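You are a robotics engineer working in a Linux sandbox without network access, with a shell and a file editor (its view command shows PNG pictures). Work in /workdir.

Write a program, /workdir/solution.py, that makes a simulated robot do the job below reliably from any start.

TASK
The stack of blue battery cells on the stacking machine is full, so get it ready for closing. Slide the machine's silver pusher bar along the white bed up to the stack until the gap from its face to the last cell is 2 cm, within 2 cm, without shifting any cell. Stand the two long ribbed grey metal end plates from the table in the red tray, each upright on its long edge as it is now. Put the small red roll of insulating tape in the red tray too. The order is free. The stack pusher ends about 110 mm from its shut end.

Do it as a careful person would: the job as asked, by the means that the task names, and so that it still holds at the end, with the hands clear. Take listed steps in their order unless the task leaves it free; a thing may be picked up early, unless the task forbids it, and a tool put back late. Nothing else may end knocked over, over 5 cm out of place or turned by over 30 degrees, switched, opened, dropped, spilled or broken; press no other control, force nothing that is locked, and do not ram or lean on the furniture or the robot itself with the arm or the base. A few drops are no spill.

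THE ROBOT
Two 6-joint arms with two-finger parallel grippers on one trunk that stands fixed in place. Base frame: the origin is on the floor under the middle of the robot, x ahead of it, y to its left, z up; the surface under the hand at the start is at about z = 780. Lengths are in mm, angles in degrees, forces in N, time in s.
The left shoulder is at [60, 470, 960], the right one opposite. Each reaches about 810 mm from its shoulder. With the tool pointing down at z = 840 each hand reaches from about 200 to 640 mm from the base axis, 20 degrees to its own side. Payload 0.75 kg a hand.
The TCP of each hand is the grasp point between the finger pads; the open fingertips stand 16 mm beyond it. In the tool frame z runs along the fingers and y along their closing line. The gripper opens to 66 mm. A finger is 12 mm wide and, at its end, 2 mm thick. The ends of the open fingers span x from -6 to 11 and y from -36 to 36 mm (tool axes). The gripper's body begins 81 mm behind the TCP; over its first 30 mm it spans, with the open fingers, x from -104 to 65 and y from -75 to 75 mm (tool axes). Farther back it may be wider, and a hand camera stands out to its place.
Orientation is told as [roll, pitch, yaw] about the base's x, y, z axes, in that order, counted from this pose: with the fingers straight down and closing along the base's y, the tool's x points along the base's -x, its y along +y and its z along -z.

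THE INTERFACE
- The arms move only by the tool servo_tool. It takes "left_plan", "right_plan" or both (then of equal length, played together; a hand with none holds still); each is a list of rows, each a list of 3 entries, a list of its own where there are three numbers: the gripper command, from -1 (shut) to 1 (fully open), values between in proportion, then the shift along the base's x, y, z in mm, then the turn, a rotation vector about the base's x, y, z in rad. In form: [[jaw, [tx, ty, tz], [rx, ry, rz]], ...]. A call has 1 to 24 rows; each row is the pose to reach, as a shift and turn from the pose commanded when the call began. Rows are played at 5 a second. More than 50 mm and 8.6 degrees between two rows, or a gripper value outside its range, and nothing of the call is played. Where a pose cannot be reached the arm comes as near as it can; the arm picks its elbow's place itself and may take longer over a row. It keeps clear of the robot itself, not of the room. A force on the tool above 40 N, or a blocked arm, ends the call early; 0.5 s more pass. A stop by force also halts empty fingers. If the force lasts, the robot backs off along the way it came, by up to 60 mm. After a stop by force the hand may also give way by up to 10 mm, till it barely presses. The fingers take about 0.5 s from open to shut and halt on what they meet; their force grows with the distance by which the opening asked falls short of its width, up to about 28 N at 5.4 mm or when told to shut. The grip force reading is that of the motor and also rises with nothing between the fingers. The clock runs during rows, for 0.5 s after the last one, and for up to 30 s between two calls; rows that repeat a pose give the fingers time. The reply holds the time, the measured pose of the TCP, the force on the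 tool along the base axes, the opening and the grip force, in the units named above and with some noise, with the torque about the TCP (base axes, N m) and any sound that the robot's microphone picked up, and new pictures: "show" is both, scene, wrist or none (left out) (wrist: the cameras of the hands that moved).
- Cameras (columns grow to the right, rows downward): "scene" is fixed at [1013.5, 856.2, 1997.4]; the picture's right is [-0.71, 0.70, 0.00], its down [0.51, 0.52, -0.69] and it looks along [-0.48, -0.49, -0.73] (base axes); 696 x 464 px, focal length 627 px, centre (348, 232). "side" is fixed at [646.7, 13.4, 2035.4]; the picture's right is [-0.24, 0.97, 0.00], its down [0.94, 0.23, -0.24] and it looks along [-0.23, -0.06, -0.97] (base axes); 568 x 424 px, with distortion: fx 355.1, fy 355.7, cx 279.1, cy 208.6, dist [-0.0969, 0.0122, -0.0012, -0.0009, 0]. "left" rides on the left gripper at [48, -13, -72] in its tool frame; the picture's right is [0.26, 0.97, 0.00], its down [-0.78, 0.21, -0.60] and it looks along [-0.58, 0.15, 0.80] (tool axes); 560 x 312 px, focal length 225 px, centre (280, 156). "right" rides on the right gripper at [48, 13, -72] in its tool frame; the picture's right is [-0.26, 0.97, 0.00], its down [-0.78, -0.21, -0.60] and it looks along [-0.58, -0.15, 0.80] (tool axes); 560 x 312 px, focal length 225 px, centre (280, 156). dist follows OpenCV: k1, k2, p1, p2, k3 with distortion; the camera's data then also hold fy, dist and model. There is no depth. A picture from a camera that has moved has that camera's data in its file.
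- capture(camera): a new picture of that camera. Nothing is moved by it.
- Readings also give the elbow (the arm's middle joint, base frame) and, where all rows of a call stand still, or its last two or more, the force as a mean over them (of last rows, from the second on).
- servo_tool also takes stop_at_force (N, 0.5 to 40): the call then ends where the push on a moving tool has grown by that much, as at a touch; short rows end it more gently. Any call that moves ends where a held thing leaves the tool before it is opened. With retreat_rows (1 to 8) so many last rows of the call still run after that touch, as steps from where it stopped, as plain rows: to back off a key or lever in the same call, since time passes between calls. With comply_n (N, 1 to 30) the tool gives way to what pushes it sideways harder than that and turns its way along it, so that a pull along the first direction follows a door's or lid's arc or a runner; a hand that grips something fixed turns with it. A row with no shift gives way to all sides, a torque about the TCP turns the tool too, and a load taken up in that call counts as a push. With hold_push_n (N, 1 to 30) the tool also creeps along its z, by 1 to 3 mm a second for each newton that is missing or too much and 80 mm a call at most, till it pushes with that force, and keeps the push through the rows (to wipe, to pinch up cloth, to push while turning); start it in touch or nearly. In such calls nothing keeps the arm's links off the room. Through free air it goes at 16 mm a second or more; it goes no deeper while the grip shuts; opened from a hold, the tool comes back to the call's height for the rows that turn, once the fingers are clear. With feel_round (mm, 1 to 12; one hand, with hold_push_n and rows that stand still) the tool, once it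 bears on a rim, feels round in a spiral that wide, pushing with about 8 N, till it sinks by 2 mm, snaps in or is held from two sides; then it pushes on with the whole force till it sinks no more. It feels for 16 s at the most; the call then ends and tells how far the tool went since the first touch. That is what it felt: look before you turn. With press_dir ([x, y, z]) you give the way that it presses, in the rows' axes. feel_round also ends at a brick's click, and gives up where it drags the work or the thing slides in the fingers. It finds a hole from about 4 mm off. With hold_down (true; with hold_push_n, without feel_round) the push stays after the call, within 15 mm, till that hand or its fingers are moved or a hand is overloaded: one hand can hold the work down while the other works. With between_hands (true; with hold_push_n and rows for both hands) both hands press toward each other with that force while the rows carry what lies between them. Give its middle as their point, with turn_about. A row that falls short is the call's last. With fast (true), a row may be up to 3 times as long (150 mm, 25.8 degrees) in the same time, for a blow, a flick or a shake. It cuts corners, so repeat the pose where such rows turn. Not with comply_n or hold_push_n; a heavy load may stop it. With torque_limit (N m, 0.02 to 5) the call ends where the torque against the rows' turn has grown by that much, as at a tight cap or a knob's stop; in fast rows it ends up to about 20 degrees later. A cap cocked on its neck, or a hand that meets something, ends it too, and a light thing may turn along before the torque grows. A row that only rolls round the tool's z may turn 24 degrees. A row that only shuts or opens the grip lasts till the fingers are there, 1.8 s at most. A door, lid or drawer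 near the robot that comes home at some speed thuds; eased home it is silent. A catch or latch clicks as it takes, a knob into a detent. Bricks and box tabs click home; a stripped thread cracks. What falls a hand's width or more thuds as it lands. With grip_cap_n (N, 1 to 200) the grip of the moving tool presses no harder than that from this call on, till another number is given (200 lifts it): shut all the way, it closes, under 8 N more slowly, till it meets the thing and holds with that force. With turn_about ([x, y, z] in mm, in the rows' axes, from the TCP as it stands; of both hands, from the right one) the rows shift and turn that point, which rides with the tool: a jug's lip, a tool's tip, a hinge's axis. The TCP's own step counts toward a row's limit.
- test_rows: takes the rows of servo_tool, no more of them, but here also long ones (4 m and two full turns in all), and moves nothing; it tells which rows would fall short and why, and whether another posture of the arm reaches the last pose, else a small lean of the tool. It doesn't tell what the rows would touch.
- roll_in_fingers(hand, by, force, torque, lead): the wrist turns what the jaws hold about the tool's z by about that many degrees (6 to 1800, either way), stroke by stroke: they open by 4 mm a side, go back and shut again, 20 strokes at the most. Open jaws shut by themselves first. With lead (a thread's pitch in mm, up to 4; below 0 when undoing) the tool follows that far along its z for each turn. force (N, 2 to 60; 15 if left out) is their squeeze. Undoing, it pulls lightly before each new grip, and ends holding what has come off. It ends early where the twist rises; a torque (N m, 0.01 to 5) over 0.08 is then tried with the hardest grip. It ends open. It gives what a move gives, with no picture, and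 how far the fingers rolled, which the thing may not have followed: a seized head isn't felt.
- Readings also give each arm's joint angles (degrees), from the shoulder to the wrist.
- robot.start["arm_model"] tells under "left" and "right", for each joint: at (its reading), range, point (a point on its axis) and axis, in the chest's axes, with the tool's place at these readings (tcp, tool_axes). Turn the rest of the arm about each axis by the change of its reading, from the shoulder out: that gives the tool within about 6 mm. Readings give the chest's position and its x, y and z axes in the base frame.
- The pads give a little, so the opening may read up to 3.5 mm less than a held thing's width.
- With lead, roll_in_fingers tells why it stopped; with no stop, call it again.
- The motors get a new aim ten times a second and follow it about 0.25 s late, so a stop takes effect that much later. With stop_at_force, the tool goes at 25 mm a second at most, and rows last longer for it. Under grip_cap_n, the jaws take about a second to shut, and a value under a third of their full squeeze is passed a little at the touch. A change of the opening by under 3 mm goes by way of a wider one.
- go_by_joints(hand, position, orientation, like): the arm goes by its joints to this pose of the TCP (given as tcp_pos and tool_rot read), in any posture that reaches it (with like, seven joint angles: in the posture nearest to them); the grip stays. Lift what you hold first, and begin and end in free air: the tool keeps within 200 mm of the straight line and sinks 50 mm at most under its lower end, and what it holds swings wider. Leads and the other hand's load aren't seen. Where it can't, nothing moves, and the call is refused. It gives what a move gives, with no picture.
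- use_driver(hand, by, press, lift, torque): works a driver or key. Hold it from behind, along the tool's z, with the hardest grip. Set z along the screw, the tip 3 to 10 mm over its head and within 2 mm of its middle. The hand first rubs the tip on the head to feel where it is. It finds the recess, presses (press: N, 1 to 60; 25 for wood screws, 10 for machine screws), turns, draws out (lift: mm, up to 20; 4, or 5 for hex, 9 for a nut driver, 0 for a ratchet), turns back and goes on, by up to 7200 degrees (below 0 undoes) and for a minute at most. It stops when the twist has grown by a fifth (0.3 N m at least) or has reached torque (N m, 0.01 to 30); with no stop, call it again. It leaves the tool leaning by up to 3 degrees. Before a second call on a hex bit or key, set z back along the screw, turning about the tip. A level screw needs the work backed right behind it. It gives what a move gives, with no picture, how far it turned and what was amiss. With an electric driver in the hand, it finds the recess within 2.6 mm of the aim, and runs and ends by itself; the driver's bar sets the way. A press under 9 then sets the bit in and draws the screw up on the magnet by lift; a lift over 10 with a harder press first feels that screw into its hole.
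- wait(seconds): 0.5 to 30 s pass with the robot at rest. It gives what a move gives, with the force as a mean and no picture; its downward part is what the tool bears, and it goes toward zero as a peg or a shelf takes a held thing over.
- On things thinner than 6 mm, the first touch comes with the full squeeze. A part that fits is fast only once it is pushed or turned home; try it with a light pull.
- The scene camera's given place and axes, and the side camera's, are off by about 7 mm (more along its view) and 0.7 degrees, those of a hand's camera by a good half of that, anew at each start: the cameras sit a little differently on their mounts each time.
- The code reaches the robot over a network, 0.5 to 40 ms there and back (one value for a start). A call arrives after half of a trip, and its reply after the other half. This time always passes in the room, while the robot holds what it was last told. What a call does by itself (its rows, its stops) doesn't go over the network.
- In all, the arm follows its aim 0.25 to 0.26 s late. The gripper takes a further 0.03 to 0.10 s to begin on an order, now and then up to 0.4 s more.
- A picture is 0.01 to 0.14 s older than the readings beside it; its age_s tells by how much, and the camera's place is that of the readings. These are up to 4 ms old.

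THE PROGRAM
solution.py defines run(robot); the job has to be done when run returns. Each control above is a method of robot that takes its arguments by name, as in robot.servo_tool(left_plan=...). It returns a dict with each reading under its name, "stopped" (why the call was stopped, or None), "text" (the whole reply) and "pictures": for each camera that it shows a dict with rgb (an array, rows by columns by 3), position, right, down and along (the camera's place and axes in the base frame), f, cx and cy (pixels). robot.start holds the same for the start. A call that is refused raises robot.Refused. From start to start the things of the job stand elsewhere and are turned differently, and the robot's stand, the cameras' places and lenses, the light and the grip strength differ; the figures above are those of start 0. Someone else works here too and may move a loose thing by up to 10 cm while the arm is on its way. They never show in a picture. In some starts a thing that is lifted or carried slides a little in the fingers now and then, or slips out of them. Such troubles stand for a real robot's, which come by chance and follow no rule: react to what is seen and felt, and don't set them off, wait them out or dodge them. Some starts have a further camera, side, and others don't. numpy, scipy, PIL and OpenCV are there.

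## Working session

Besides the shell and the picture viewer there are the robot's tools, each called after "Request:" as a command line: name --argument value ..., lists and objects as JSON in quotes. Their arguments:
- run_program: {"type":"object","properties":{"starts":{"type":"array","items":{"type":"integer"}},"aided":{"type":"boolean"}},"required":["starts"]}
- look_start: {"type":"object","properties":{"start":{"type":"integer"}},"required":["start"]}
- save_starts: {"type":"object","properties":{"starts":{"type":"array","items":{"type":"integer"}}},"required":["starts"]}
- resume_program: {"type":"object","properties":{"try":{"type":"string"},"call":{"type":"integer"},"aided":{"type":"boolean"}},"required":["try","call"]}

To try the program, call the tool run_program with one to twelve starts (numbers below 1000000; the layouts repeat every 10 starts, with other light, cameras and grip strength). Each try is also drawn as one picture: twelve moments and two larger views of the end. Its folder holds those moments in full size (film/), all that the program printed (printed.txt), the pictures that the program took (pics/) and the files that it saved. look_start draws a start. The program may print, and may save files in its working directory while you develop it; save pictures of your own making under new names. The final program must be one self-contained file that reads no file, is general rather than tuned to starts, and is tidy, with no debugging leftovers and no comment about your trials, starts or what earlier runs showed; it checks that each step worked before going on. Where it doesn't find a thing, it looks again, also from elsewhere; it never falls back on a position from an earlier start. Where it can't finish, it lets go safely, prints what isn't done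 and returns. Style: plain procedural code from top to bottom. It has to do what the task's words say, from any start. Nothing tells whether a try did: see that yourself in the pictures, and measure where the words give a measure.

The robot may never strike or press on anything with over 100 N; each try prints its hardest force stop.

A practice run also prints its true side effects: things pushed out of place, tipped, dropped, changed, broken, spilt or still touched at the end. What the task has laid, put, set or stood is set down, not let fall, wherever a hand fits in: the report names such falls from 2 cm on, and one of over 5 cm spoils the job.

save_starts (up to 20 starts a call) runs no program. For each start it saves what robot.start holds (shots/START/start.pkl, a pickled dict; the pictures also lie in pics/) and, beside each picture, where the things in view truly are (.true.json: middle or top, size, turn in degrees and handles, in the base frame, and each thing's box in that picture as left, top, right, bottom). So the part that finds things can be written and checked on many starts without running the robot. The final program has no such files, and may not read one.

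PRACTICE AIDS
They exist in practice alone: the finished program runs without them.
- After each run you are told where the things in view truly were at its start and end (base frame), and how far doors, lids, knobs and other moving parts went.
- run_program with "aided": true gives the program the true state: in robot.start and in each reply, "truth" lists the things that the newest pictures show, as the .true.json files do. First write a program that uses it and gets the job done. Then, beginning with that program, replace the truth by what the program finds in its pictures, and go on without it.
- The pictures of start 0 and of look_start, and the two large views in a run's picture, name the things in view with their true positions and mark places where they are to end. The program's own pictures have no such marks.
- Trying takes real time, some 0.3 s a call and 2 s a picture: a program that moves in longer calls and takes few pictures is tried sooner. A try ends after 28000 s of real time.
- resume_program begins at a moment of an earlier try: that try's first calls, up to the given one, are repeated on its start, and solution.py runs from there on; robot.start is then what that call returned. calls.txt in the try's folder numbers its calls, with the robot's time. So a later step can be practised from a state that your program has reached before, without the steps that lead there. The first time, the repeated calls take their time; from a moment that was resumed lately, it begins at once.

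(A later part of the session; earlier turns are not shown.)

Request:
run_program --starts '[2010,2121,2232,2343,2454,2565,2676,2787,2898,2909,3013,3128]'

```text
start 2010: the program ran to its end; ended at 259 s after 240 calls; force stops 0; side effects: none; picture: runs/038_start2010/film.png
truly, at the start (base frame, mm): stack pusher middle [788.0, 301.0, 899.0], slid to -150.0 (shut 90.0, open -500.0); ribbed end plate middle [274.0, 424.0, 816.0], turned 6.0 degrees; reject tray middle [395.0, 106.0, 805.0], turned 172.0 degrees; ribbed end plate middle [353.0, 400.0, 816.0], turned 0.0 degrees; insulating tape middle [390.0, -147.0, 789.0], turned 17.0 degrees; stack press button middle [560.0, -485.0, 832.0], slid to -0.0 (shut 0.0, open 5.0); pusher back button middle [560.0, -430.0, 832.0], slid to -0.0 (shut 0.0, open 5.0); cell call button middle [560.0, -540.0, 832.0], slid to -0.0 (shut 0.0, open 5.0); clamp switch middle [560.0, -608.0, 838.0], turned to -45.0 degrees (shut -45.0, open 45.0); busbar middle [425.0, 563.0, 787.0], turned -87.0 degrees
truly, at the end (base frame, mm): stack pusher middle [788.0, 170.0, 899.0], slid to -19.3 (shut 90.0, open -500.0); ribbed end plate middle [404.0, 169.0, 820.0], turned 79.0 degrees; reject tray middle [395.0, 106.0, 805.0], turned 172.0 degrees; ribbed end plate middle [393.0, 114.0, 820.0], turned 79.0 degrees; insulating tape middle [290.0, 71.0, 793.0], turned 51.0 degrees; busbar middle [425.0, 563.0, 787.0], turned -87.0 degrees; pusher back button middle [560.0, -430.0, 832.0], slid to -0.0 (shut 0.0, open 5.0); busbar middle [473.0, 563.0, 787.0], turned -91.0 degrees; stack press button middle [560.0, -485.0, 832.0], slid to -0.0 (shut 0.0, open 5.0); busbar middle [425.0, 619.0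, 787.0], turned -93.0 degrees; cell call button middle [560.0, -540.0, 832.0], slid to -0.0 (shut 0.0, open 5.0); busbar tray middle [450.0, 620.0, 790.0], turned -90.0 degrees; busbar middle [473.0, 619.0, 787.0], turned -94.0 degrees; clamp switch middle [560.0, -608.0, 838.0], turned to -45.0 degrees (shut -45.0, open 45.0); busbar middle [425.0, 675.0, 787.0], turned -94.0 degrees; busbar middle [473.0, 675.0, 787.0], turned -89.0 degrees
truly, parts that move: stack pusher slides from 90 (shut) to -500 (open) mm: -150 at the start, -150 to -19.3 on the way, -19.3 at the end; stack press button slides from 0 (shut) to 5 (open) mm: -0 at the start, -0 to -0 on the way, -0 at the end; pusher back button slides from 0 (shut) to 5 (open) mm: -0 at the start, -0 to -0 on the way, -0 at the end; cell call button slides from 0 (shut) to 5 (open) mm: -0 at the start, -0 to -0 on the way, -0 at the end; clamp switch turns from -45 (shut) to 45 (open) degrees: -45 at the start, -45 to -45 on the way, -45 at the end; hold-down clamp slides from 0 (shut) to 10 (open) mm: -0 at the start, -0 to -0 on the way, -0 at the end

start 2121: the program ran to its end; ended at 266 s after 235 calls; force stops 0; side effects: none; picture: runs/038_start2121/film.png
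truly, at the start (base frame, mm): stack pusher middle [788.0, 301.0, 899.0], slid to -150.0 (shut 90.0, open -500.0); ribbed end plate middle [283.0, 400.0, 816.0], turned 0.0 degrees; reject tray middle [345.0, 70.0, 805.0], turned -90.0 degrees; ribbed end plate middle [353.0, 400.0, 816.0], turned 0.0 degrees; insulating tape middle [364.0, -160.0, 789.0], turned -127.0 degrees; busbar middle [425.0, 563.0, 787.0], turned -87.0 degrees; busbar middle [473.0, 563.0, 787.0], turned -91.0 degrees; busbar middle [425.0, 619.0, 787.0], turned -93.0 degrees; busbar tray middle [450.0, 620.0, 790.0], turned -90.0 degrees; busbar middle [473.0, 619.0, 787.0], turned -94.0 degrees; stack press button middle [560.0, -485.0, 832.0], slid to -0.0 (shut 0.0, open 5.0); pusher back button middle [560.0, -430.0, 832.0], slid to -0.0 (shut 0.0, open 5.0); cell call button middle [560.0, -540.0, 832.0], slid to -0.0 (shut 0.0, open 5.0); clamp switch middle [560.0, -608.0, 838.0], turned to -45.0 degrees (shut -45.0, open 45.0); busbar middle [425.0, 675.0, 787.0], turned -94.0 degrees; busbar middle [473.0, 675.0, 787.0], turned -89.0 degrees
truly, at the end (base frame, mm): stack pusher middle [788.0, 171.0, 899.0], slid to -20.2 (shut 90.0, open -500.0); ribbed end plate middle [279.0, 71.0, 820.0], turned -2.0 degrees; reject tray middle [345.0, 70.0, 805.0], turned -90.0 degrees; ribbed end plate middle [334.0, 71.0, 820.0], turned -1.0 degrees; insulating tape middle [395.0, -31.0, 793.0], turned -77.0 degrees; busbar middle [425.0, 563.0, 787.0], turned -87.0 degrees; pusher back button middle [560.0, -430.0, 832.0], slid to -0.0 (shut 0.0, open 5.0); stack press button middle [560.0, -485.0, 832.0], slid to -0.0 (shut 0.0, open 5.0); busbar middle [473.0, 563.0, 787.0],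 turned -91.0 degrees; busbar middle [425.0, 619.0, 787.0], turned -93.0 degrees; cell call button middle [560.0, -540.0, 832.0], slid to -0.0 (shut 0.0, open 5.0); busbar tray middle [450.0, 620.0, 790.0], turned -90.0 degrees; busbar middle [473.0, 619.0, 787.0], turned -94.0 degrees; clamp switch middle [560.0, -608.0, 838.0], turned to -45.0 degrees (shut -45.0, open 45.0); busbar middle [425.0, 675.0, 787.0], turned -94.0 degrees; busbar middle [473.0, 675.0, 787.0], turned -89.0 degrees
truly, parts that move: stack pusher slides from 90 (shut) to -500 (open) mm: -150 at the start, -150.1 to -20.2 on the way, -20.2 at the end; stack press button slides from 0 (shut) to 5 (open) mm: -0 at the start, -0 to -0 on the way, -0 at the end; pusher back button slides from 0 (shut) to 5 (open) mm: -0 at the start, -0 to -0 on the way, -0 at the end; cell call button slides from 0 (shut) to 5 (open) mm: -0 at the start, -0 to -0 on the way, -0 at the end; clamp switch turns from -45 (shut) to 45 (open) degrees: -45 at the start, -45 to -45 on the way, -45 at the end; hold-down clamp slides from 0 (shut) to 10 (open) mm: -0 at the start, -0 to -0 on the way, -0 at the end

start 2232: the program ran to its end; ended at 252 s after 224 calls; force stops 0; side effects: none; picture: runs/038_start2232/film.png
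truly, at the start (base frame, mm): stack pusher middle [788.0, 301.0, 899.0], slid to -150.0 (shut 90.0, open -500.0); ribbed end plate middle [283.0, 400.0, 816.0], turned 0.0 degrees; reject tray middle [345.0, 70.0, 805.0], turned -90.0 degrees; ribbed end plate middle [336.0, 416.0, 816.0], turned 174.0 degrees; insulating tape middle [355.0, -207.0, 789.0], turned 117.0 degrees; busbar middle [425.0, 563.0, 787.0], turned -87.0 degrees; busbar middle [473.0, 563.0, 787.0], turned -91.0 degrees; stack press button middle [560.0, -485.0, 832.0], slid to -0.0 (shut 0.0, open 5.0); pusher back button middle [560.0, -430.0, 832.0], slid to -0.0 (shut 0.0, open 5.0); cell call button middle [560.0, -540.0, 832.0], slid to -0.0 (shut 0.0, open 5.0); clamp switch middle [560.0, -608.0, 838.0], turned to -45.0 degrees (shut -45.0, open 45.0); busbar middle [425.0, 619.0, 787.0], turned -93.0 degrees
truly, at the end (base frame, mm): stack pusher middle [788.0, 172.0, 899.0], slid to -20.6 (shut 90.0, open -500.0); ribbed end plate middle [276.0, 69.0, 820.0], turned -1.0 degrees; reject tray middle [345.0, 70.0, 805.0], turned -90.0 degrees; ribbed end plate middle [332.0, 67.0, 820.0], turned 180.0 degrees; insulating tape middle [398.0, -29.0, 793.0], turned 161.0 degrees; busbar middle [425.0, 563.0, 787.0], turned -87.0 degrees; pusher back button middle [560.0, -430.0, 832.0], slid to -0.0 (shut 0.0, open 5.0); stack press button middle [560.0, -485.0, 832.0], slid to -0.0 (shut 0.0, open 5.0); busbar middle [473.0, 563.0, 787.0], turned -91.0 degrees; busbar middle [425.0, 619.0, 787.0], turned -93.0 degrees; cell call button middle [560.0, -540.0, 832.0], slid to -0.0 (shut 0.0, open 5.0); busbar tray middle [450.0, 620.0, 790.0], turned -90.0 degrees; busbar middle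 [473.0, 619.0, 787.0], turned -94.0 degrees; clamp switch middle [560.0, -608.0, 838.0], turned to -45.0 degrees (shut -45.0, open 45.0); busbar middle [425.0, 675.0, 787.0], turned -94.0 degrees; busbar middle [473.0, 675.0, 787.0], turned -89.0 degrees
truly, parts that move: stack pusher slides from 90 (shut) to -500 (open) mm: -150 at the start, -150 to -20.6 on the way, -20.6 at the end; stack press button slides from 0 (shut) to 5 (open) mm: -0 at the start, -0 to -0 on the way, -0 at the end; pusher back button slides from 0 (shut) to 5 (open) mm: -0 at the start, -0 to -0 on the way, -0 at the end; cell call button slides from 0 (shut) to 5 (open) mm: -0 at the start, -0 to -0 on the way, -0 at the end; clamp switch turns from -45 (shut) to 45 (open) degrees: -45 at the start, -45 to -45 on the way, -45 at the end; hold-down clamp slides from 0 (shut) to 10 (open) mm: -0 at the start, -0 to -0 on the way, -0 at the end

start 2343: the program ran to its end; ended at 261 s after 230 calls; force stops 0; side effects: none; picture: runs/038_start2343/film.png
truly, at the start (base frame, mm): stack pusher middle [788.0, 301.0, 899.0], slid to -150.0 (shut 90.0, open -500.0); ribbed end plate middle [283.0, 400.0, 816.0], turned 0.0 degrees; reject tray middle [393.0, 94.0, 805.0], turned -171.0 degrees; ribbed end plate middle [441.0, 383.0, 816.0], turned -140.0 degrees; insulating tape middle [361.0, -123.0, 789.0], turned -130.0 degrees; stack press button middle [560.0, -485.0, 832.0], slid to -0.0 (shut 0.0, open 5.0); pusher back button middle [560.0, -430.0, 832.0], slid to -0.0 (shut 0.0, open 5.0); cell call button middle [560.0, -540.0, 832.0], slid to -0.0 (shut 0.0, open 5.0); clamp switch middle [560.0, -608.0, 838.0], turned to -45.0 degrees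 (shut -45.0, open 45.0); busbar middle [425.0, 563.0, 787.0], turned -87.0 degrees
truly, at the end (base frame, mm): stack pusher middle [788.0, 168.0, 899.0], slid to -16.5 (shut 90.0, open -500.0); ribbed end plate middle [382.0, 157.0, 820.0], turned 98.0 degrees; reject tray middle [393.0, 94.0, 805.0], turned -172.0 degrees; ribbed end plate middle [389.0, 102.0, 820.0], turned -82.0 degrees; insulating tape middle [348.0, 38.0, 793.0], turned -90.0 degrees; busbar middle [425.0, 563.0, 787.0], turned -87.0 degrees; pusher back button middle [560.0, -430.0, 832.0], slid to -0.0 (shut 0.0, open 5.0); busbar middle [473.0, 563.0, 787.0], turned -91.0 degrees; stack press button middle [560.0, -485.0, 832.0], slid to -0.0 (shut 0.0, open 5.0); busbar middle [425.0, 619.0, 787.0], turned -93.0 degrees; cell call button middle [560.0, -540.0, 832.0], slid to -0.0 (shut 0.0, open 5.0); busbar tray middle [450.0, 620.0, 790.0], turned -90.0 degrees; busbar middle [473.0, 619.0, 787.0], turned -94.0 degrees; clamp switch middle [560.0, -608.0, 838.0], turned to -45.0 degrees (shut -45.0, open 45.0); busbar middle [425.0, 675.0, 787.0], turned -94.0 degrees; busbar middle [473.0, 675.0, 787.0], turned -89.0 degrees
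truly, parts that move: stack pusher slides from 90 (shut) to -500 (open) mm: -150 at the start, -150 to -16.5 on the way, -16.5 at the end; stack press button slides from 0 (shut) to 5 (open) mm: -0 at the start, -0 to -0 on the way, -0 at the end; pusher back button slides from 0 (shut) to 5 (open) mm: -0 at the start, -0 to -0 on the way, -0 at the end; cell call button slides from 0 (shut) to 5 (open) mm: -0 at the start, -0 to -0 on the way, -0 at the end; clamp switch turns from -45 (shut) to 45 (open) degrees: -45 at the start, -45 to -45 on the way, -45 at the end; middle cupboard left door turns from 0 (shut) to 110 (open) degrees: 0 at the start, 0 to 0 on the way, 0 at the end; hold-down clamp slides from 0 (shut) to 10 (open) mm: -0 at the start, -0 to -0 on the way, -0 at the end

start 2454: the program ran to its end; ended at 270 s after 240 calls; force stops 0; side effects: none; picture: runs/038_start2454/film.png
truly, at the start (base frame, mm): stack pusher middle [788.0, 351.0, 899.0], slid to -150.0 (shut 90.0, open -500.0); ribbed end plate middle [311.0, 429.0, 816.0], turned -7.0 degrees; reject tray middle [412.0, 111.0, 805.0], turned -7.0 degrees; ribbed end plate middle [383.0, 394.0, 816.0], turned 5.0 degrees; insulating tape middle [337.0, -216.0, 789.0], turned 175.0 degrees; main switch middle [325.0, -757.0, 852.0], turned to 0.0 degrees (shut -90.0, open 0.0); cell call button middle [560.0, -490.0, 832.0], slid to -0.0 (shut 0.0, open 5.0); stack press button middle [560.0, -435.0, 832.0], slid to -0.0 (shut 0.0, open 5.0); clamp switch middle [560.0, -558.0, 838.0], turned to -45.0 degrees (shut -45.0, open 45.0); pusher back button middle [560.0, -380.0, 832.0], slid to -0.0 (shut 0.0, open 5.0)
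truly, at the end (base frame, mm): stack pusher middle [788.0, 220.0, 899.0], slid to -19.1 (shut 90.0, open -500.0); ribbed end plate middle [420.0, 185.0, 820.0], turned 83.0 degrees; reject tray middle [411.0, 114.0, 805.0], turned -7.0 degrees; ribbed end plate middle [413.0, 127.0, 820.0], turned 83.0 degrees; insulating tape middle [353.0, 71.0, 793.0], turned -157.0 degrees; stack press button middle [560.0, -435.0, 832.0], slid to -0.0 (shut 0.0, open 5.0); cell call button middle [560.0, -490.0, 832.0], slid to -0.0 (shut 0.0, open 5.0); pusher back button middle [560.0, -380.0, 832.0], slid to -0.0 (shut 0.0, open 5.0); busbar middle [425.0, 613.0, 787.0], turned -87.0 degrees; clamp switch middle [560.0, -558.0, 838.0], turned to -45.0 degrees (shut -45.0, open 45.0); main switch middle [325.0, -757.0, 852.0], turned to 0.0 degrees (shut -90.0, open 0.0); busbar middle [473.0, 613.0, 787.0], turned -91.0 degrees; busbar middle [425.0, 669.0, 787.0], turned -93.0 degrees; busbar tray middle [450.0, 670.0, 790.0], turned -90.0 degrees; busbar middle [473.0, 669.0, 787.0], turned -94.0 degrees
truly, parts that move: stack pusher slides from 90 (shut) to -500 (open) mm: -150 at the start, -150 to -19.1 on the way, -19.1 at the end; main switch turns from -90 (shut) to 0 (open) degrees: 0 at the start, 0 to 0 on the way, 0 at the end; cell call button slides from 0 (shut) to 5 (open) mm: -0 at the start, -0 to -0 on the way, -0 at the end; stack press button slides from 0 (shut) to 5 (open) mm: -0 at the start, -0 to -0 on the way, -0 at the end; clamp switch turns from -45 (shut) to 45 (open) degrees: -45 at the start, -45 to -45 on the way, -45 at the end; pusher back button slides from 0 (shut) to 5 (open) mm: -0 at the start, -0 to -0 on the way, -0 at the end

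start 2565: the program ran to its end; ended at 277 s after 252 calls; force stops 0; side effects: none; picture: runs/038_start2565/film.png
truly, at the start (base frame, mm): stack pusher middle [788.0, 351.0, 899.0], slid to -150.0 (shut 90.0, open -500.0); ribbed end plate middle [283.0, 450.0, 816.0], turned 0.0 degrees; reject tray middle [417.0, 54.0, 805.0], turned -5.0 degrees; ribbed end plate middle [353.0, 450.0, 816.0], turned 0.0 degrees; insulating tape middle [331.0, -140.0, 789.0], turned -1.0 degrees; busbar middle [425.0, 613.0, 787.0], turned -87.0 degrees; cell call button middle [560.0, -490.0, 832.0], slid to -0.0 (shut 0.0, open 5.0); stack press button middle [560.0, -435.0, 832.0], slid to -0.0 (shut 0.0, open 5.0); main switch middle [325.0, -757.0, 852.0], turned to 0.0 degrees (shut -90.0, open 0.0); busbar middle [473.0, 613.0, 787.0], turned -91.0 degrees; clamp switch middle [560.0, -558.0, 838.0], turned to -45.0 degrees (shut -45.0, open 45.0); pusher back button middle [560.0, -380.0, 832.0], slid to -0.0 (shut 0.0, open 5.0); busbar middle [425.0, 669.0, 787.0], turned -93.0 degrees
truly, at the end (base frame, mm): stack pusher middle [788.0, 224.0, 899.0], slid to -22.5 (shut 90.0, open -500.0); ribbed end plate middle [425.0, 121.0, 820.0], turned 87.0 degrees; reject tray middle [417.0, 54.0, 805.0], turned -5.0 degrees; ribbed end plate middle [419.0, 64.0, 820.0], turned 87.0 degrees; insulating tape middle [362.0, 4.0, 793.0], turned 35.0 degrees; stack press button middle [560.0, -435.0, 832.0], slid to -0.0 (shut 0.0, open 5.0); pusher back button middle [560.0, -380.0, 832.0], slid to -0.0 (shut 0.0, open 5.0); cell call button middle [560.0, -490.0, 832.0], slid to -0.0 (shut 0.0, open 5.0); busbar middle [425.0, 613.0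, 787.0], turned -87.0 degrees; clamp switch middle [560.0, -558.0, 838.0], turned to -45.0 degrees (shut -45.0, open 45.0); busbar middle [473.0, 613.0, 787.0], turned -91.0 degrees; main switch middle [325.0, -757.0, 852.0], turned to 0.0 degrees (shut -90.0, open 0.0); busbar middle [425.0, 669.0, 787.0], turned -93.0 degrees; busbar tray middle [450.0, 670.0, 790.0], turned -90.0 degrees; busbar middle [473.0, 669.0, 787.0], turned -94.0 degrees
truly, parts that move: stack pusher slides from 90 (shut) to -500 (open) mm: -150 at the start, -150.2 to -22.5 on the way, -22.5 at the end; cell call button slides from 0 (shut) to 5 (open) mm: -0 at the start, -0 to -0 on the way, -0 at the end; stack press button slides from 0 (shut) to 5 (open) mm: -0 at the start, -0 to -0 on the way, -0 at the end; main switch turns from -90 (shut) to 0 (open) degrees: 0 at the start, 0 to 0 on the way, 0 at the end; clamp switch turns from -45 (shut) to 45 (open) degrees: -45 at the start, -45 to -45 on the way, -45 at the end; pusher back button slides from 0 (shut) to 5 (open) mm: -0 at the start, -0 to -0 on the way, -0 at the end; middle cupboard right door turns from 0 (shut) to 110 (open) degrees: 0 at the start, 0 to 0 on the way, 0 at the end; middle cupboard left door turns from 0 (shut) to 110 (open) degrees: 0 at the start, 0 to 0 on the way, 0 at the end

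start 2676: the program ran to its end; ended at 279 s after 243 calls; force stops 0; side effects: none; picture: runs/038_start2676/film.png
truly, at the start (base frame, mm): stack pusher middle [788.0, 301.0, 899.0], slid to -150.0 (shut 90.0, open -500.0); ribbed end plate middle [274.0, 456.0, 816.0], turned -4.0 degrees; reject tray middle [371.0, 45.0, 805.0], turned 173.0 degrees; ribbed end plate middle [353.0, 410.0, 816.0], turned 1.0 degrees; insulating tape middle [333.0, -157.0, 789.0], turned 129.0 degrees; stack press button middle [560.0, -485.0, 832.0], slid to -0.0 (shut 0.0, open 5.0); pusher back button middle [560.0, -430.0, 832.0], slid to -0.0 (shut 0.0, open 5.0); cell call button middle [560.0, -540.0, 832.0], slid to -0.0 (shut 0.0, open 5.0); clamp switch middle [560.0, -608.0, 838.0], turned to -45.0 degrees (shut -45.0, open 45.0)
truly, at the end (base frame, mm): stack pusher middle [788.0, 167.0, 899.0], slid to -15.6 (shut 90.0, open -500.0); ribbed end plate middle [382.0, 113.0, 820.0], turned 80.0 degrees; reject tray middle [371.0, 45.0, 805.0], turned 173.0 degrees; ribbed end plate middle [375.0, 57.0, 820.0], turned 80.0 degrees; insulating tape middle [264.0, 5.0, 793.0], turned 160.0 degrees; busbar middle [425.0, 563.0, 787.0], turned -87.0 degrees; pusher back button middle [560.0, -430.0, 832.0], slid to -0.0 (shut 0.0, open 5.0); busbar middle [473.0, 563.0, 787.0], turned -91.0 degrees; stack press button middle [560.0, -485.0, 832.0], slid to -0.0 (shut 0.0, open 5.0); busbar middle [425.0, 619.0, 787.0], turned -93.0 degrees; cell call button middle [560.0, -540.0, 832.0], slid to -0.0 (shut 0.0, open 5.0); busbar tray middle [450.0, 620.0, 790.0], turned -90.0 degrees; busbar middle [473.0, 619.0, 787.0], turned -94.0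 degrees; clamp switch middle [560.0, -608.0, 838.0], turned to -45.0 degrees (shut -45.0, open 45.0); busbar middle [425.0, 675.0, 787.0], turned -94.0 degrees; busbar middle [473.0, 675.0, 787.0], turned -89.0 degrees
truly, parts that move: stack pusher slides from 90 (shut) to -500 (open) mm: -150 at the start, -150 to -15.6 on the way, -15.6 at the end; stack press button slides from 0 (shut) to 5 (open) mm: -0 at the start, -0 to -0 on the way, -0 at the end; pusher back button slides from 0 (shut) to 5 (open) mm: -0 at the start, -0 to -0 on the way, -0 at the end; cell call button slides from 0 (shut) to 5 (open) mm: -0 at the start, -0 to -0 on the way, -0 at the end; clamp switch turns from -45 (shut) to 45 (open) degrees: -45 at the start, -45 to -45 on the way, -45 at the end; middle cupboard left door turns from 0 (shut) to 110 (open) degrees: 0 at the start, 0 to 0 on the way, 0 at the end; hold-down clamp slides from 0 (shut) to 10 (open) mm: -0 at the start, -0 to -0 on the way, -0 at the end

start 2787: the program ran to its end; ended at 312 s after 279 calls; force stops 0; side effects: none; picture: runs/038_start2787/film.png
truly, at the start (base frame, mm): stack pusher middle [788.0, 301.0, 899.0], slid to -150.0 (shut 90.0, open -500.0); ribbed end plate middle [283.0, 400.0, 816.0], turned 0.0 degrees; reject tray middle [400.0, 52.0, 805.0], turned 165.0 degrees; ribbed end plate middle [353.0, 400.0, 816.0], turned 0.0 degrees; insulating tape middle [287.0, -191.0, 789.0], turned 50.0 degrees; busbar middle [425.0, 563.0, 787.0], turned -87.0 degrees; stack press button middle [560.0, -485.0, 832.0], slid to -0.0 (shut 0.0, open 5.0); pusher back button middle [560.0, -430.0, 832.0], slid to -0.0 (shut 0.0, open 5.0); cell call button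 middle [560.0, -540.0, 832.0], slid to -0.0 (shut 0.0, open 5.0); busbar middle [473.0, 563.0, 787.0], turned -91.0 degrees; clamp switch middle [560.0, -608.0, 838.0], turned to -45.0 degrees (shut -45.0, open 45.0); busbar middle [425.0, 619.0, 787.0], turned -93.0 degrees
truly, at the end (base frame, mm): stack pusher middle [788.0, 174.0, 899.0], slid to -23.1 (shut 90.0, open -500.0); ribbed end plate middle [418.0, 117.0, 820.0], turned 76.0 degrees; reject tray middle [400.0, 52.0, 805.0], turned 165.0 degrees; ribbed end plate middle [402.0, 61.0, 820.0], turned 75.0 degrees; insulating tape middle [290.0, 29.0, 793.0], turned 97.0 degrees; busbar middle [425.0, 563.0, 787.0], turned -87.0 degrees; pusher back button middle [560.0, -430.0, 832.0], slid to -0.0 (shut 0.0, open 5.0); stack press button middle [560.0, -485.0, 832.0], slid to -0.0 (shut 0.0, open 5.0); busbar middle [473.0, 563.0, 787.0], turned -91.0 degrees; busbar middle [425.0, 619.0, 787.0], turned -93.0 degrees; cell call button middle [560.0, -540.0, 832.0], slid to -0.0 (shut 0.0, open 5.0); busbar tray middle [450.0, 620.0, 790.0], turned -90.0 degrees; busbar middle [473.0, 619.0, 787.0], turned -94.0 degrees; clamp switch middle [560.0, -608.0, 838.0], turned to -45.0 degrees (shut -45.0, open 45.0); busbar middle [425.0, 675.0, 787.0], turned -94.0 degrees; busbar middle [473.0, 675.0, 787.0], turned -89.0 degrees
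truly, parts that move: stack pusher slides from 90 (shut) to -500 (open) mm: -150 at the start, -150.1 to -23.1 on the way, -23.1 at the end; stack press button slides from 0 (shut) to 5 (open) mm: -0 at the start, -0 to -0 on the way, -0 at the end; pusher back button slides from 0 (shut) to 5 (open) mm: -0 at the start, -0 to -0 on the way, -0 at the end; cell call button slides from 0 (shut) to 5 (open) mm: -0 at the start, -0 to -0 on the way, -0 at the end; clamp switch turns from -45 (shut) to 45 (open) degrees: -45 at the start, -45 to -45 on the way, -45 at the end; middle cupboard right door turns from 0 (shut) to 110 (open) degrees: 0 at the start, 0 to 0 on the way, 0 at the end; hold-down clamp slides from 0 (shut) to 10 (open) mm: -0 at the start, -0 to -0 on the way, -0 at the end

start 2898: the program ran to its end; ended at 272 s after 251 calls; force stops 0; side effects: none; picture: runs/038_start2898/film.png
truly, at the start (base frame, mm): stack pusher middle [788.0, 301.0, 899.0], slid to -150.0 (shut 90.0, open -500.0); ribbed end plate middle [274.0, 424.0, 816.0], turned 8.0 degrees; reject tray middle [387.0, 65.0, 805.0], turned -156.0 degrees; ribbed end plate middle [353.0, 400.0, 816.0], turned 0.0 degrees; insulating tape middle [265.0, -142.0, 789.0], turned 1.0 degrees; busbar middle [425.0, 563.0, 787.0], turned -87.0 degrees; busbar middle [473.0, 563.0, 787.0], turned -91.0 degrees; busbar middle [425.0, 619.0, 787.0], turned -93.0 degrees; busbar tray middle [450.0, 620.0, 790.0], turned -90.0 degrees; busbar middle [473.0, 619.0, 787.0], turned -94.0 degrees; stack press button middle [560.0, -485.0, 832.0], slid to -0.0 (shut 0.0, open 5.0); pusher back button middle [560.0, -430.0, 832.0], slid to -0.0 (shut 0.0, open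 5.0); cell call button middle [560.0, -540.0, 832.0], slid to -0.0 (shut 0.0, open 5.0); clamp switch middle [560.0, -608.0, 838.0], turned to -45.0 degrees (shut -45.0, open 45.0); busbar middle [425.0, 675.0, 787.0], turned -94.0 degrees
truly, at the end (base frame, mm): stack pusher middle [788.0, 171.0, 899.0], slid to -20.0 (shut 90.0, open -500.0); ribbed end plate middle [364.0, 116.0, 820.0], turned -63.0 degrees; reject tray middle [387.0, 65.0, 805.0], turned -156.0 degrees; ribbed end plate middle [385.0, 71.0, 820.0], turned -63.0 degrees; insulating tape middle [316.0, -26.0, 793.0], turned -26.0 degrees; busbar middle [425.0, 563.0, 787.0], turned -87.0 degrees; pusher back button middle [560.0, -430.0, 832.0], slid to -0.0 (shut 0.0, open 5.0); stack press button middle [560.0, -485.0, 832.0], slid to -0.0 (shut 0.0, open 5.0); busbar middle [473.0, 563.0, 787.0], turned -91.0 degrees; cell call button middle [560.0, -540.0, 832.0], slid to -0.0 (shut 0.0, open 5.0); busbar middle [425.0, 619.0, 787.0], turned -93.0 degrees; busbar tray middle [450.0, 620.0, 790.0], turned -90.0 degrees; clamp switch middle [560.0, -608.0, 838.0], turned to -45.0 degrees (shut -45.0, open 45.0); busbar middle [473.0, 619.0, 787.0], turned -94.0 degrees; busbar middle [425.0, 675.0, 787.0], turned -94.0 degrees; busbar middle [473.0, 675.0, 787.0], turned -89.0 degrees
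truly, parts that move: stack pusher slides from 90 (shut) to -500 (open) mm: -150 at the start, -150.2 to -20 on the way, -20 at the end; stack press button slides from 0 (shut) to 5 (open) mm: -0 at the start, -0 to -0 on the way, -0 at the end; pusher back button slides from 0 (shut) to 5 (open) mm: -0 at the start, -0 to -0 on the way, -0 at the end; cell call button slides from 0 (shut) to 5 (open) mm: -0 at the start, -0 to -0 on the way, -0 at the end; clamp switch turns from -45 (shut) to 45 (open) degrees: -45 at the start, -45 to -45 on the way, -45 at the end; middle cupboard right door turns from 0 (shut) to 110 (open) degrees: 0 at the start, 0 to 0 on the way, 0 at the end; middle cupboard left door turns from 0 (shut) to 110 (open) degrees: 0 at the start, 0 to 0 on the way, 0 at the end; main switch turns from -90 (shut) to 0 (open) degrees: 0 at the start, 0 to 0 on the way, 0 at the end

start 2909: the program ran to its end; ended at 265 s after 226 calls; force stops 0; side effects: none; picture: runs/038_start2909/film.png
truly, at the start (base frame, mm): stack pusher middle [788.0, 301.0, 899.0], slid to -150.0 (shut 90.0, open -500.0); ribbed end plate middle [274.0, 387.0, 816.0], turned -177.0 degrees; reject tray middle [404.0, 22.0, 805.0], turned 19.0 degrees; ribbed end plate middle [354.0, 354.0, 816.0], turned -11.0 degrees; insulating tape middle [367.0, -217.0, 789.0], turned 77.0 degrees; busbar middle [425.0, 563.0, 787.0], turned -87.0 degrees; busbar middle [473.0, 563.0, 787.0], turned -91.0 degrees; stack press button middle [560.0, -485.0, 832.0], slid to -0.0 (shut 0.0, open 5.0); pusher back button middle [560.0, -430.0, 832.0], slid to -0.0 (shut 0.0, open 5.0); cell call button middle [560.0, -540.0, 832.0], slid to -0.0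 (shut 0.0, open 5.0); busbar middle [425.0, 619.0, 787.0], turned -93.0 degrees; busbar tray middle [450.0, 620.0, 790.0], turned -90.0 degrees; busbar middle [473.0, 619.0, 787.0], turned -94.0 degrees; clamp switch middle [560.0, -608.0, 838.0], turned to -45.0 degrees (shut -45.0, open 45.0)
truly, at the end (base frame, mm): stack pusher middle [788.0, 168.0, 899.0], slid to -16.9 (shut 90.0, open -500.0); ribbed end plate middle [384.0, 86.0, 820.0], turned 108.0 degrees; reject tray middle [404.0, 22.0, 805.0], turned 19.0 degrees; ribbed end plate middle [401.0, 33.0, 820.0], turned -71.0 degrees; insulating tape middle [325.0, -60.0, 793.0], turned 67.0 degrees; busbar middle [425.0, 563.0, 787.0], turned -87.0 degrees; pusher back button middle [560.0, -430.0, 832.0], slid to -0.0 (shut 0.0, open 5.0); busbar middle [473.0, 563.0, 787.0], turned -91.0 degrees; stack press button middle [560.0, -485.0, 832.0], slid to -0.0 (shut 0.0, open 5.0); busbar middle [425.0, 619.0, 787.0], turned -93.0 degrees; cell call button middle [560.0, -540.0, 832.0], slid to -0.0 (shut 0.0, open 5.0); busbar tray middle [450.0, 620.0, 790.0], turned -90.0 degrees; busbar middle [473.0, 619.0, 787.0], turned -94.0 degrees; clamp switch middle [560.0, -608.0, 838.0], turned to -45.0 degrees (shut -45.0, open 45.0); busbar middle [425.0, 675.0, 787.0], turned -94.0 degrees
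truly, parts that move: stack pusher slides from 90 (shut) to -500 (open) mm: -150 at the start, -150 to -16.9 on the way, -16.9 at the end; stack press button slides from 0 (shut) to 5 (open) mm: -0 at the start, -0 to -0 on the way, -0 at the end; pusher back button slides from 0 (shut) to 5 (open) mm: -0 at the start, -0 to -0 on the way, -0 at the end; cell call button slides from 0 (shut) to 5 (open) mm: -0 at the start, -0 to -0 on the way, -0 at the end; clamp switch turns from -45 (shut) to 45 (open) degrees: -45 at the start, -45 to -45 on the way, -45 at the end; middle cupboard right door turns from 0 (shut) to 110 (open) degrees: 0 at the start, 0 to 0 on the way, 0 at the end; middle cupboard left door turns from 0 (shut) to 110 (open) degrees: 0 at the start, 0 to 0 on the way, 0 at the end; hold-down clamp slides from 0 (shut) to 10 (open) mm: -0 at the start, -0 to -0 on the way, -0 at the end

start 3013: the program ran to its end; ended at 269 s after 234 calls; force stops 0; side effects: none; picture: runs/038_start3013/film.png
truly, at the start (base frame, mm): stack pusher middle [788.0, 301.0, 899.0], slid to -150.0 (shut 90.0, open -500.0); ribbed end plate middle [283.0, 400.0, 816.0], turned 0.0 degrees; reject tray middle [393.0, 94.0, 805.0], turned -171.0 degrees; ribbed end plate middle [441.0, 383.0, 816.0], turned -140.0 degrees; insulating tape middle [361.0, -123.0, 789.0], turned -130.0 degrees; stack press button middle [560.0, -485.0, 832.0], slid to -0.0 (shut 0.0, open 5.0); pusher back button middle [560.0, -430.0, 832.0], slid to -0.0 (shut 0.0, open 5.0); cell call button middle [560.0, -540.0, 832.0], slid to -0.0 (shut 0.0, open 5.0); clamp switch middle [560.0, -608.0, 838.0], turned to -45.0 degrees (shut -45.0, open 45.0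)
truly, at the end (base frame, mm): stack pusher middle [788.0, 167.0, 899.0], slid to -15.5 (shut 90.0, open -500.0); ribbed end plate middle [381.0, 160.0, 820.0], turned 98.0 degrees; reject tray middle [393.0, 94.0, 805.0], turned -172.0 degrees; ribbed end plate middle [388.0, 103.0, 820.0], turned -82.0 degrees; insulating tape middle [300.0, 31.0, 793.0], turned -82.0 degrees; busbar middle [425.0, 563.0, 787.0], turned -87.0 degrees; pusher back button middle [560.0, -430.0, 832.0], slid to -0.0 (shut 0.0, open 5.0); stack press button middle [560.0, -485.0, 832.0], slid to -0.0 (shut 0.0, open 5.0); busbar middle [473.0, 563.0, 787.0], turned -91.0 degrees; busbar middle [425.0, 619.0, 787.0], turned -93.0 degrees; cell call button middle [560.0, -540.0, 832.0], slid to -0.0 (shut 0.0, open 5.0); busbar tray middle [450.0, 620.0, 790.0], turned -90.0 degrees; busbar middle [473.0, 619.0, 787.0], turned -94.0 degrees; clamp switch middle [560.0, -608.0, 838.0], turned to -45.0 degrees (shut -45.0, open 45.0); busbar middle [425.0, 675.0, 787.0], turned -94.0 degrees; busbar middle [473.0, 675.0, 787.0], turned -89.0 degrees
truly, parts that move: stack pusher slides from 90 (shut) to -500 (open) mm: -150 at the start, -150 to -15.5 on the way, -15.5 at the end; stack press button slides from 0 (shut) to 5 (open) mm: -0 at the start, -0 to -0 on the way, -0 at the end; pusher back button slides from 0 (shut) to 5 (open) mm: -0 at the start, -0 to -0 on the way, -0 at the end; cell call button slides from 0 (shut) to 5 (open) mm: -0 at the start, -0 to -0 on the way, -0 at the end; clamp switch turns from -45 (shut) to 45 (open) degrees: -45 at the start, -45 to -45 on the way, -45 at the end; middle cupboard left door turns from 0 (shut) to 110 (open) degrees: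 0 at the start, 0 to 0 on the way, 0 at the end; hold-down clamp slides from 0 (shut) to 10 (open) mm: -0 at the start, -0 to -0 on the way, -0 at the end

start 3128: the program ran to its end; ended at 260 s after 241 calls; force stops 0; side effects: none; picture: runs/038_start3128/film.png
truly, at the start (base frame, mm): stack pusher middle [788.0, 301.0, 899.0], slid to -150.0 (shut 90.0, open -500.0); ribbed end plate middle [274.0, 424.0, 816.0], turned 8.0 degrees; reject tray middle [387.0, 65.0, 805.0], turned -156.0 degrees; ribbed end plate middle [353.0, 400.0, 816.0], turned 0.0 degrees; insulating tape middle [265.0, -142.0, 789.0], turned 1.0 degrees; stack press button middle [560.0, -485.0, 832.0], slid to -0.0 (shut 0.0, open 5.0); pusher back button middle [560.0, -430.0, 832.0], slid to -0.0 (shut 0.0, open 5.0); cell call button middle [560.0, -540.0, 832.0], slid to -0.0 (shut 0.0, open 5.0); clamp switch middle [560.0, -608.0, 838.0], turned to -45.0 degrees (shut -45.0, open 45.0)
truly, at the end (base frame, mm): stack pusher middle [788.0, 174.0, 899.0], slid to -23.1 (shut 90.0, open -500.0); ribbed end plate middle [363.0, 123.0, 820.0], turned -64.0 degrees; reject tray middle [386.0, 64.0, 805.0], turned -156.0 degrees; ribbed end plate middle [385.0, 73.0, 820.0], turned -64.0 degrees; insulating tape middle [314.0, -24.0, 793.0], turned -27.0 degrees; busbar middle [425.0, 563.0, 787.0], turned -87.0 degrees; pusher back button middle [560.0, -430.0, 832.0], slid to -0.0 (shut 0.0, open 5.0); stack press button middle [560.0, -485.0, 832.0], slid to -0.0 (shut 0.0, open 5.0); busbar middle [473.0, 563.0, 787.0], turned -91.0 degrees; busbar middle [425.0, 619.0, 787.0], turned -93.0 degrees; cell call button middle [560.0, -540.0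, 832.0], slid to -0.0 (shut 0.0, open 5.0); busbar tray middle [450.0, 620.0, 790.0], turned -90.0 degrees; busbar middle [473.0, 619.0, 787.0], turned -94.0 degrees; clamp switch middle [560.0, -608.0, 838.0], turned to -45.0 degrees (shut -45.0, open 45.0); busbar middle [425.0, 675.0, 787.0], turned -94.0 degrees; busbar middle [473.0, 675.0, 787.0], turned -89.0 degrees
truly, parts that move: stack pusher slides from 90 (shut) to -500 (open) mm: -150 at the start, -150.1 to -23.1 on the way, -23.1 at the end; stack press button slides from 0 (shut) to 5 (open) mm: -0 at the start, -0 to -0 on the way, -0 at the end; pusher back button slides from 0 (shut) to 5 (open) mm: -0 at the start, -0 to -0 on the way, -0 at the end; cell call button slides from 0 (shut) to 5 (open) mm: -0 at the start, -0 to -0 on the way, -0 at the end; clamp switch turns from -45 (shut) to 45 (open) degrees: -45 at the start, -45 to -45 on the way, -45 at the end; middle cupboard right door turns from 0 (shut) to 110 (open) degrees: 0 at the start, 0 to 0 on the way, 0 at the end; middle cupboard left door turns from 0 (shut) to 110 (open) degrees: 0 at the start, 0 to 0 on the way, 0 at the end; hold-down clamp slides from 0 (shut) to 10 (open) mm: -0 at the start, -0 to -0 on the way, -0 at the end
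```

```bash
cd /workdir/runs; ls 038_start2787 038_start2787/pics | head -30; wc -c 038_*/printed.txt | tail -13; sed -n '1,3p;14,24p' 038_start2787/calls.txt | cut -c1-260; for r in 038_*; do echo $r $(grep -ci 'left the tool\|stopped' $r/calls.txt) $(grep -c 'grip_cap_n' $r/calls.txt); done
```

```text
038_start2787:
calls.txt
film
film.png
pics
printed.txt
solution.py

038_start2787/pics:
000_left.json
000_left.png
000_right.json
000_right.png
000_scene.json
000_scene.png
000_side.json
000_side.png
001_scene.json
001_scene.png
002_scene.json
002_scene.png
004_right.json
004_right.png
005_scene.json
005_scene.png
006_scene.json
006_scene.png
007_scene.json
007_scene.png
009_right.json
0 038_start2010/printed.txt
0 038_start2121/printed.txt
0 038_start2232/printed.txt
0 038_start2343/printed.txt
0 038_start2454/printed.txt
0 038_start2565/printed.txt
0 038_start2676/printed.txt
0 038_start2787/printed.txt
0 038_start2898/printed.txt
0 038_start2909/printed.txt
0 038_start3013/printed.txt
0 038_start3128/printed.txt
0 total
1 0.9 s capture
2 1.4 s capture
3 4.5 s servo_tool
14 13.3 s capture
15 14.7 s servo_tool
16 16.4 s servo_tool
17 17.2 s servo_tool
18 17.2 s capture
19 18.2 s capture
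20 18.6 s capture
21 20.4 s servo_tool
22 21.1 s servo_tool
23 22.7 s servo_tool
24 23.8 s servo_tool
038_start2010 0 0
038_start2121 0 0
038_start2232 0 0
038_start2343 0 0
038_start2454 0 0
038_start2565 0 0
038_start2676 0 0
038_start2787 0 0
038_start2898 0 0
038_start2909 0 0
038_start3013 0 0
038_start3128 0 0
```

View /workdir/runs/038_start2787/film.png

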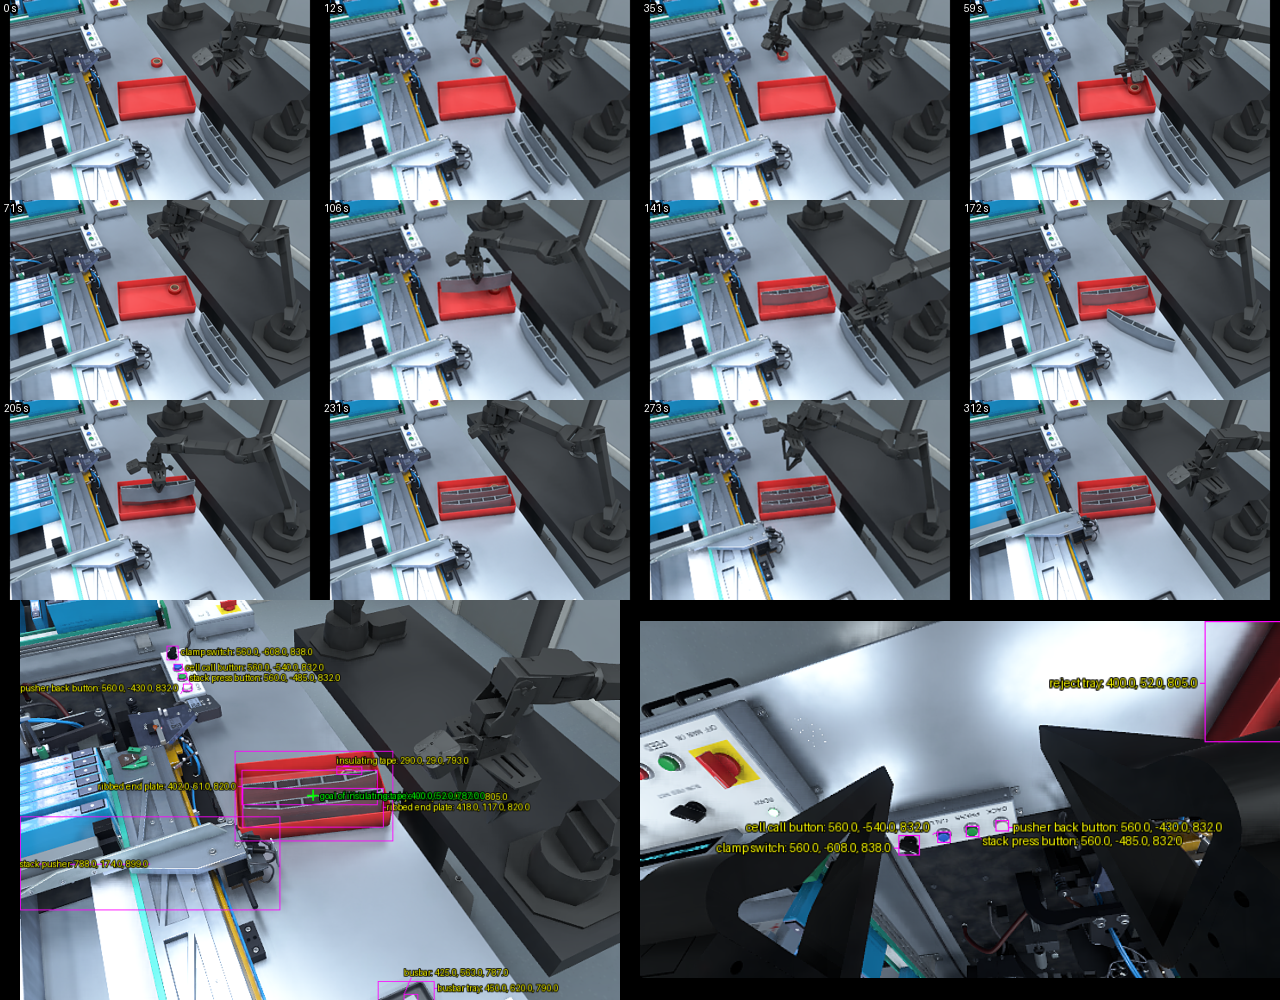

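```bash
cd /workdir/runs; python3 - <<'E'
import glob,os,re
for r in sorted(glob.glob('038_*'))+['035_start1302','036_start1454','036_start1526','037_start28']:
    f=sorted(os.path.basename(x) for x in glob.glob(r+'/pics/*.png'))
    s=''.join({'scene':'.','left':'L','right':'R','side':''}[x[4:-4]] for x in f if not x.startswith('000'))
    print(r,s)
E
cmp 038_start2787/solution.py ../solution.py && echo same
```

```text
038_start2010 ..R...RRRR.RR..R...L..LLLLL.L.LLL.L..LLLLL.L.LLL.L..LLL
038_start2121 .R...RR.R...RRRR.RR.R...L..LLLLL.L.LLL.L..LLLLL.L.LLL.L..LLL
038_start2232 .R...RRRR.RR.R...L..LLLLL.L.LLL.L..LLLLL.L.LLL.L..LLL
038_start2343 .R...RRRR.RR.R...L..LLLLL.L.LLL.L..LLLLL.L.LLL.L..LLL
038_start2454 ..R...RRRR.RR..R..R..R...L..LLLLL.L.LLL.L..LLLLL.L.LLL.L..LLLL
038_start2565 ..R...RR..R...RRRR.RR..R..R...L..LLLLL.L.LLL.L..LLLLL.L.LLL.L..LLLL
038_start2676 ..R...RRRR.RR..R...L..LLLL.L..LLLLL.L.LLL.L..LLLLL.L.LLL.L..LLL
038_start2787 ..R...RR..R...RRRR.RR..R...L..LLLLL.L.LLL.L..LLLLL..L..LLLLL.L.LLL.L..LLL
038_start2898 .R...RRRR.RR.R....L..LLLLL.L.LLL..L..LLLLL.L.LLL..L..LLL
038_start2909 .R...RRRR.RR.R...L..LLLLL.L.LLL.L..LLLLL.L.LLL.L..LLL
038_start3013 .R...RRRR.RR.R...L..LLLLLL.L.LLL.L..LLLLL.L.LLL.L..LLL
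038_start3128 .R...RRRR.RR.R....L..LLLLL.L.LLL..L..LLLLL.L.LLL..L..LLL
035_start1302 .R...RRRR.RR.R...L..LLLLL.L.LLL.L..LLLLL.L.LLL.L..LLL
036_start1454 ..R...RR..R...RRRR.RR..R...L..LLLLL.L.LLL.L..LLLLL.L.LLL.L..LLLL
036_start1526 ..R...RRR..R...RRRR.RR..R...L..LLLLL.L.LLL.L..LLLLL.L.LLL.L..LLL
037_start28 .R...RRRR.RR.R....L..LLLLL.L.LLL..L..LLLL..L..LLLLL.L.LLL..L..LLL
same
```

```bash
cd /workdir/runs; python3 - <<'E'
import glob,os,cv2,numpy as np
def pics(r,c): return [x for x in sorted(glob.glob(f'038_start{r}/pics/*_{c}.png')) if '/000' not in x]
def cell(p):
    im=cv2.resize(cv2.imread(p),(420,234)); cv2.putText(im,p[9:13]+' '+os.path.basename(p)[:-4],(5,18),0,0.6,(0,255,255),2); return im
rows=[pics(2121,'right')[1:3]+pics(2121,'right')[4:5],pics(2565,'right')[1:3]+pics(2565,'right')[4:5],pics(2676,'left')[3:5]+pics(2676,'left')[6:7]]
cv2.imwrite('/workdir/pics/final_retries.png',np.vstack([np.hstack([cell(p) for p in r]) for r in rows]))
E
```

```text
(no output)
```

View /workdir/pics/final_retries.png

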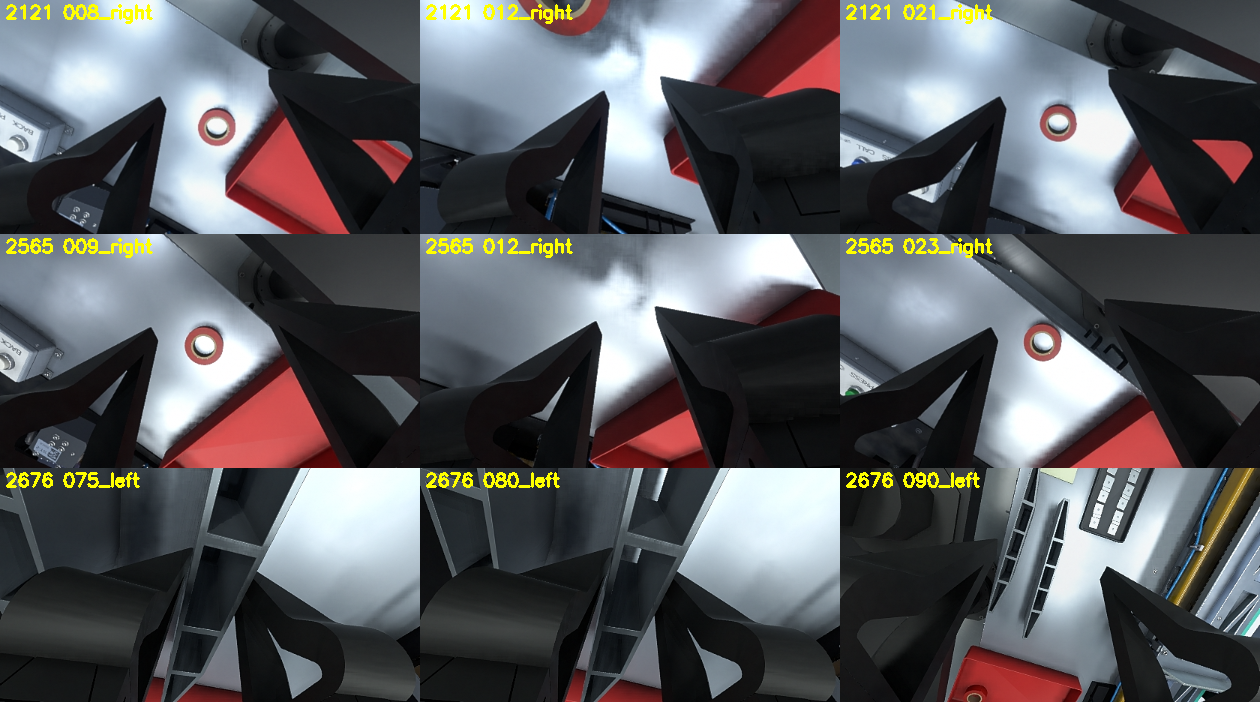

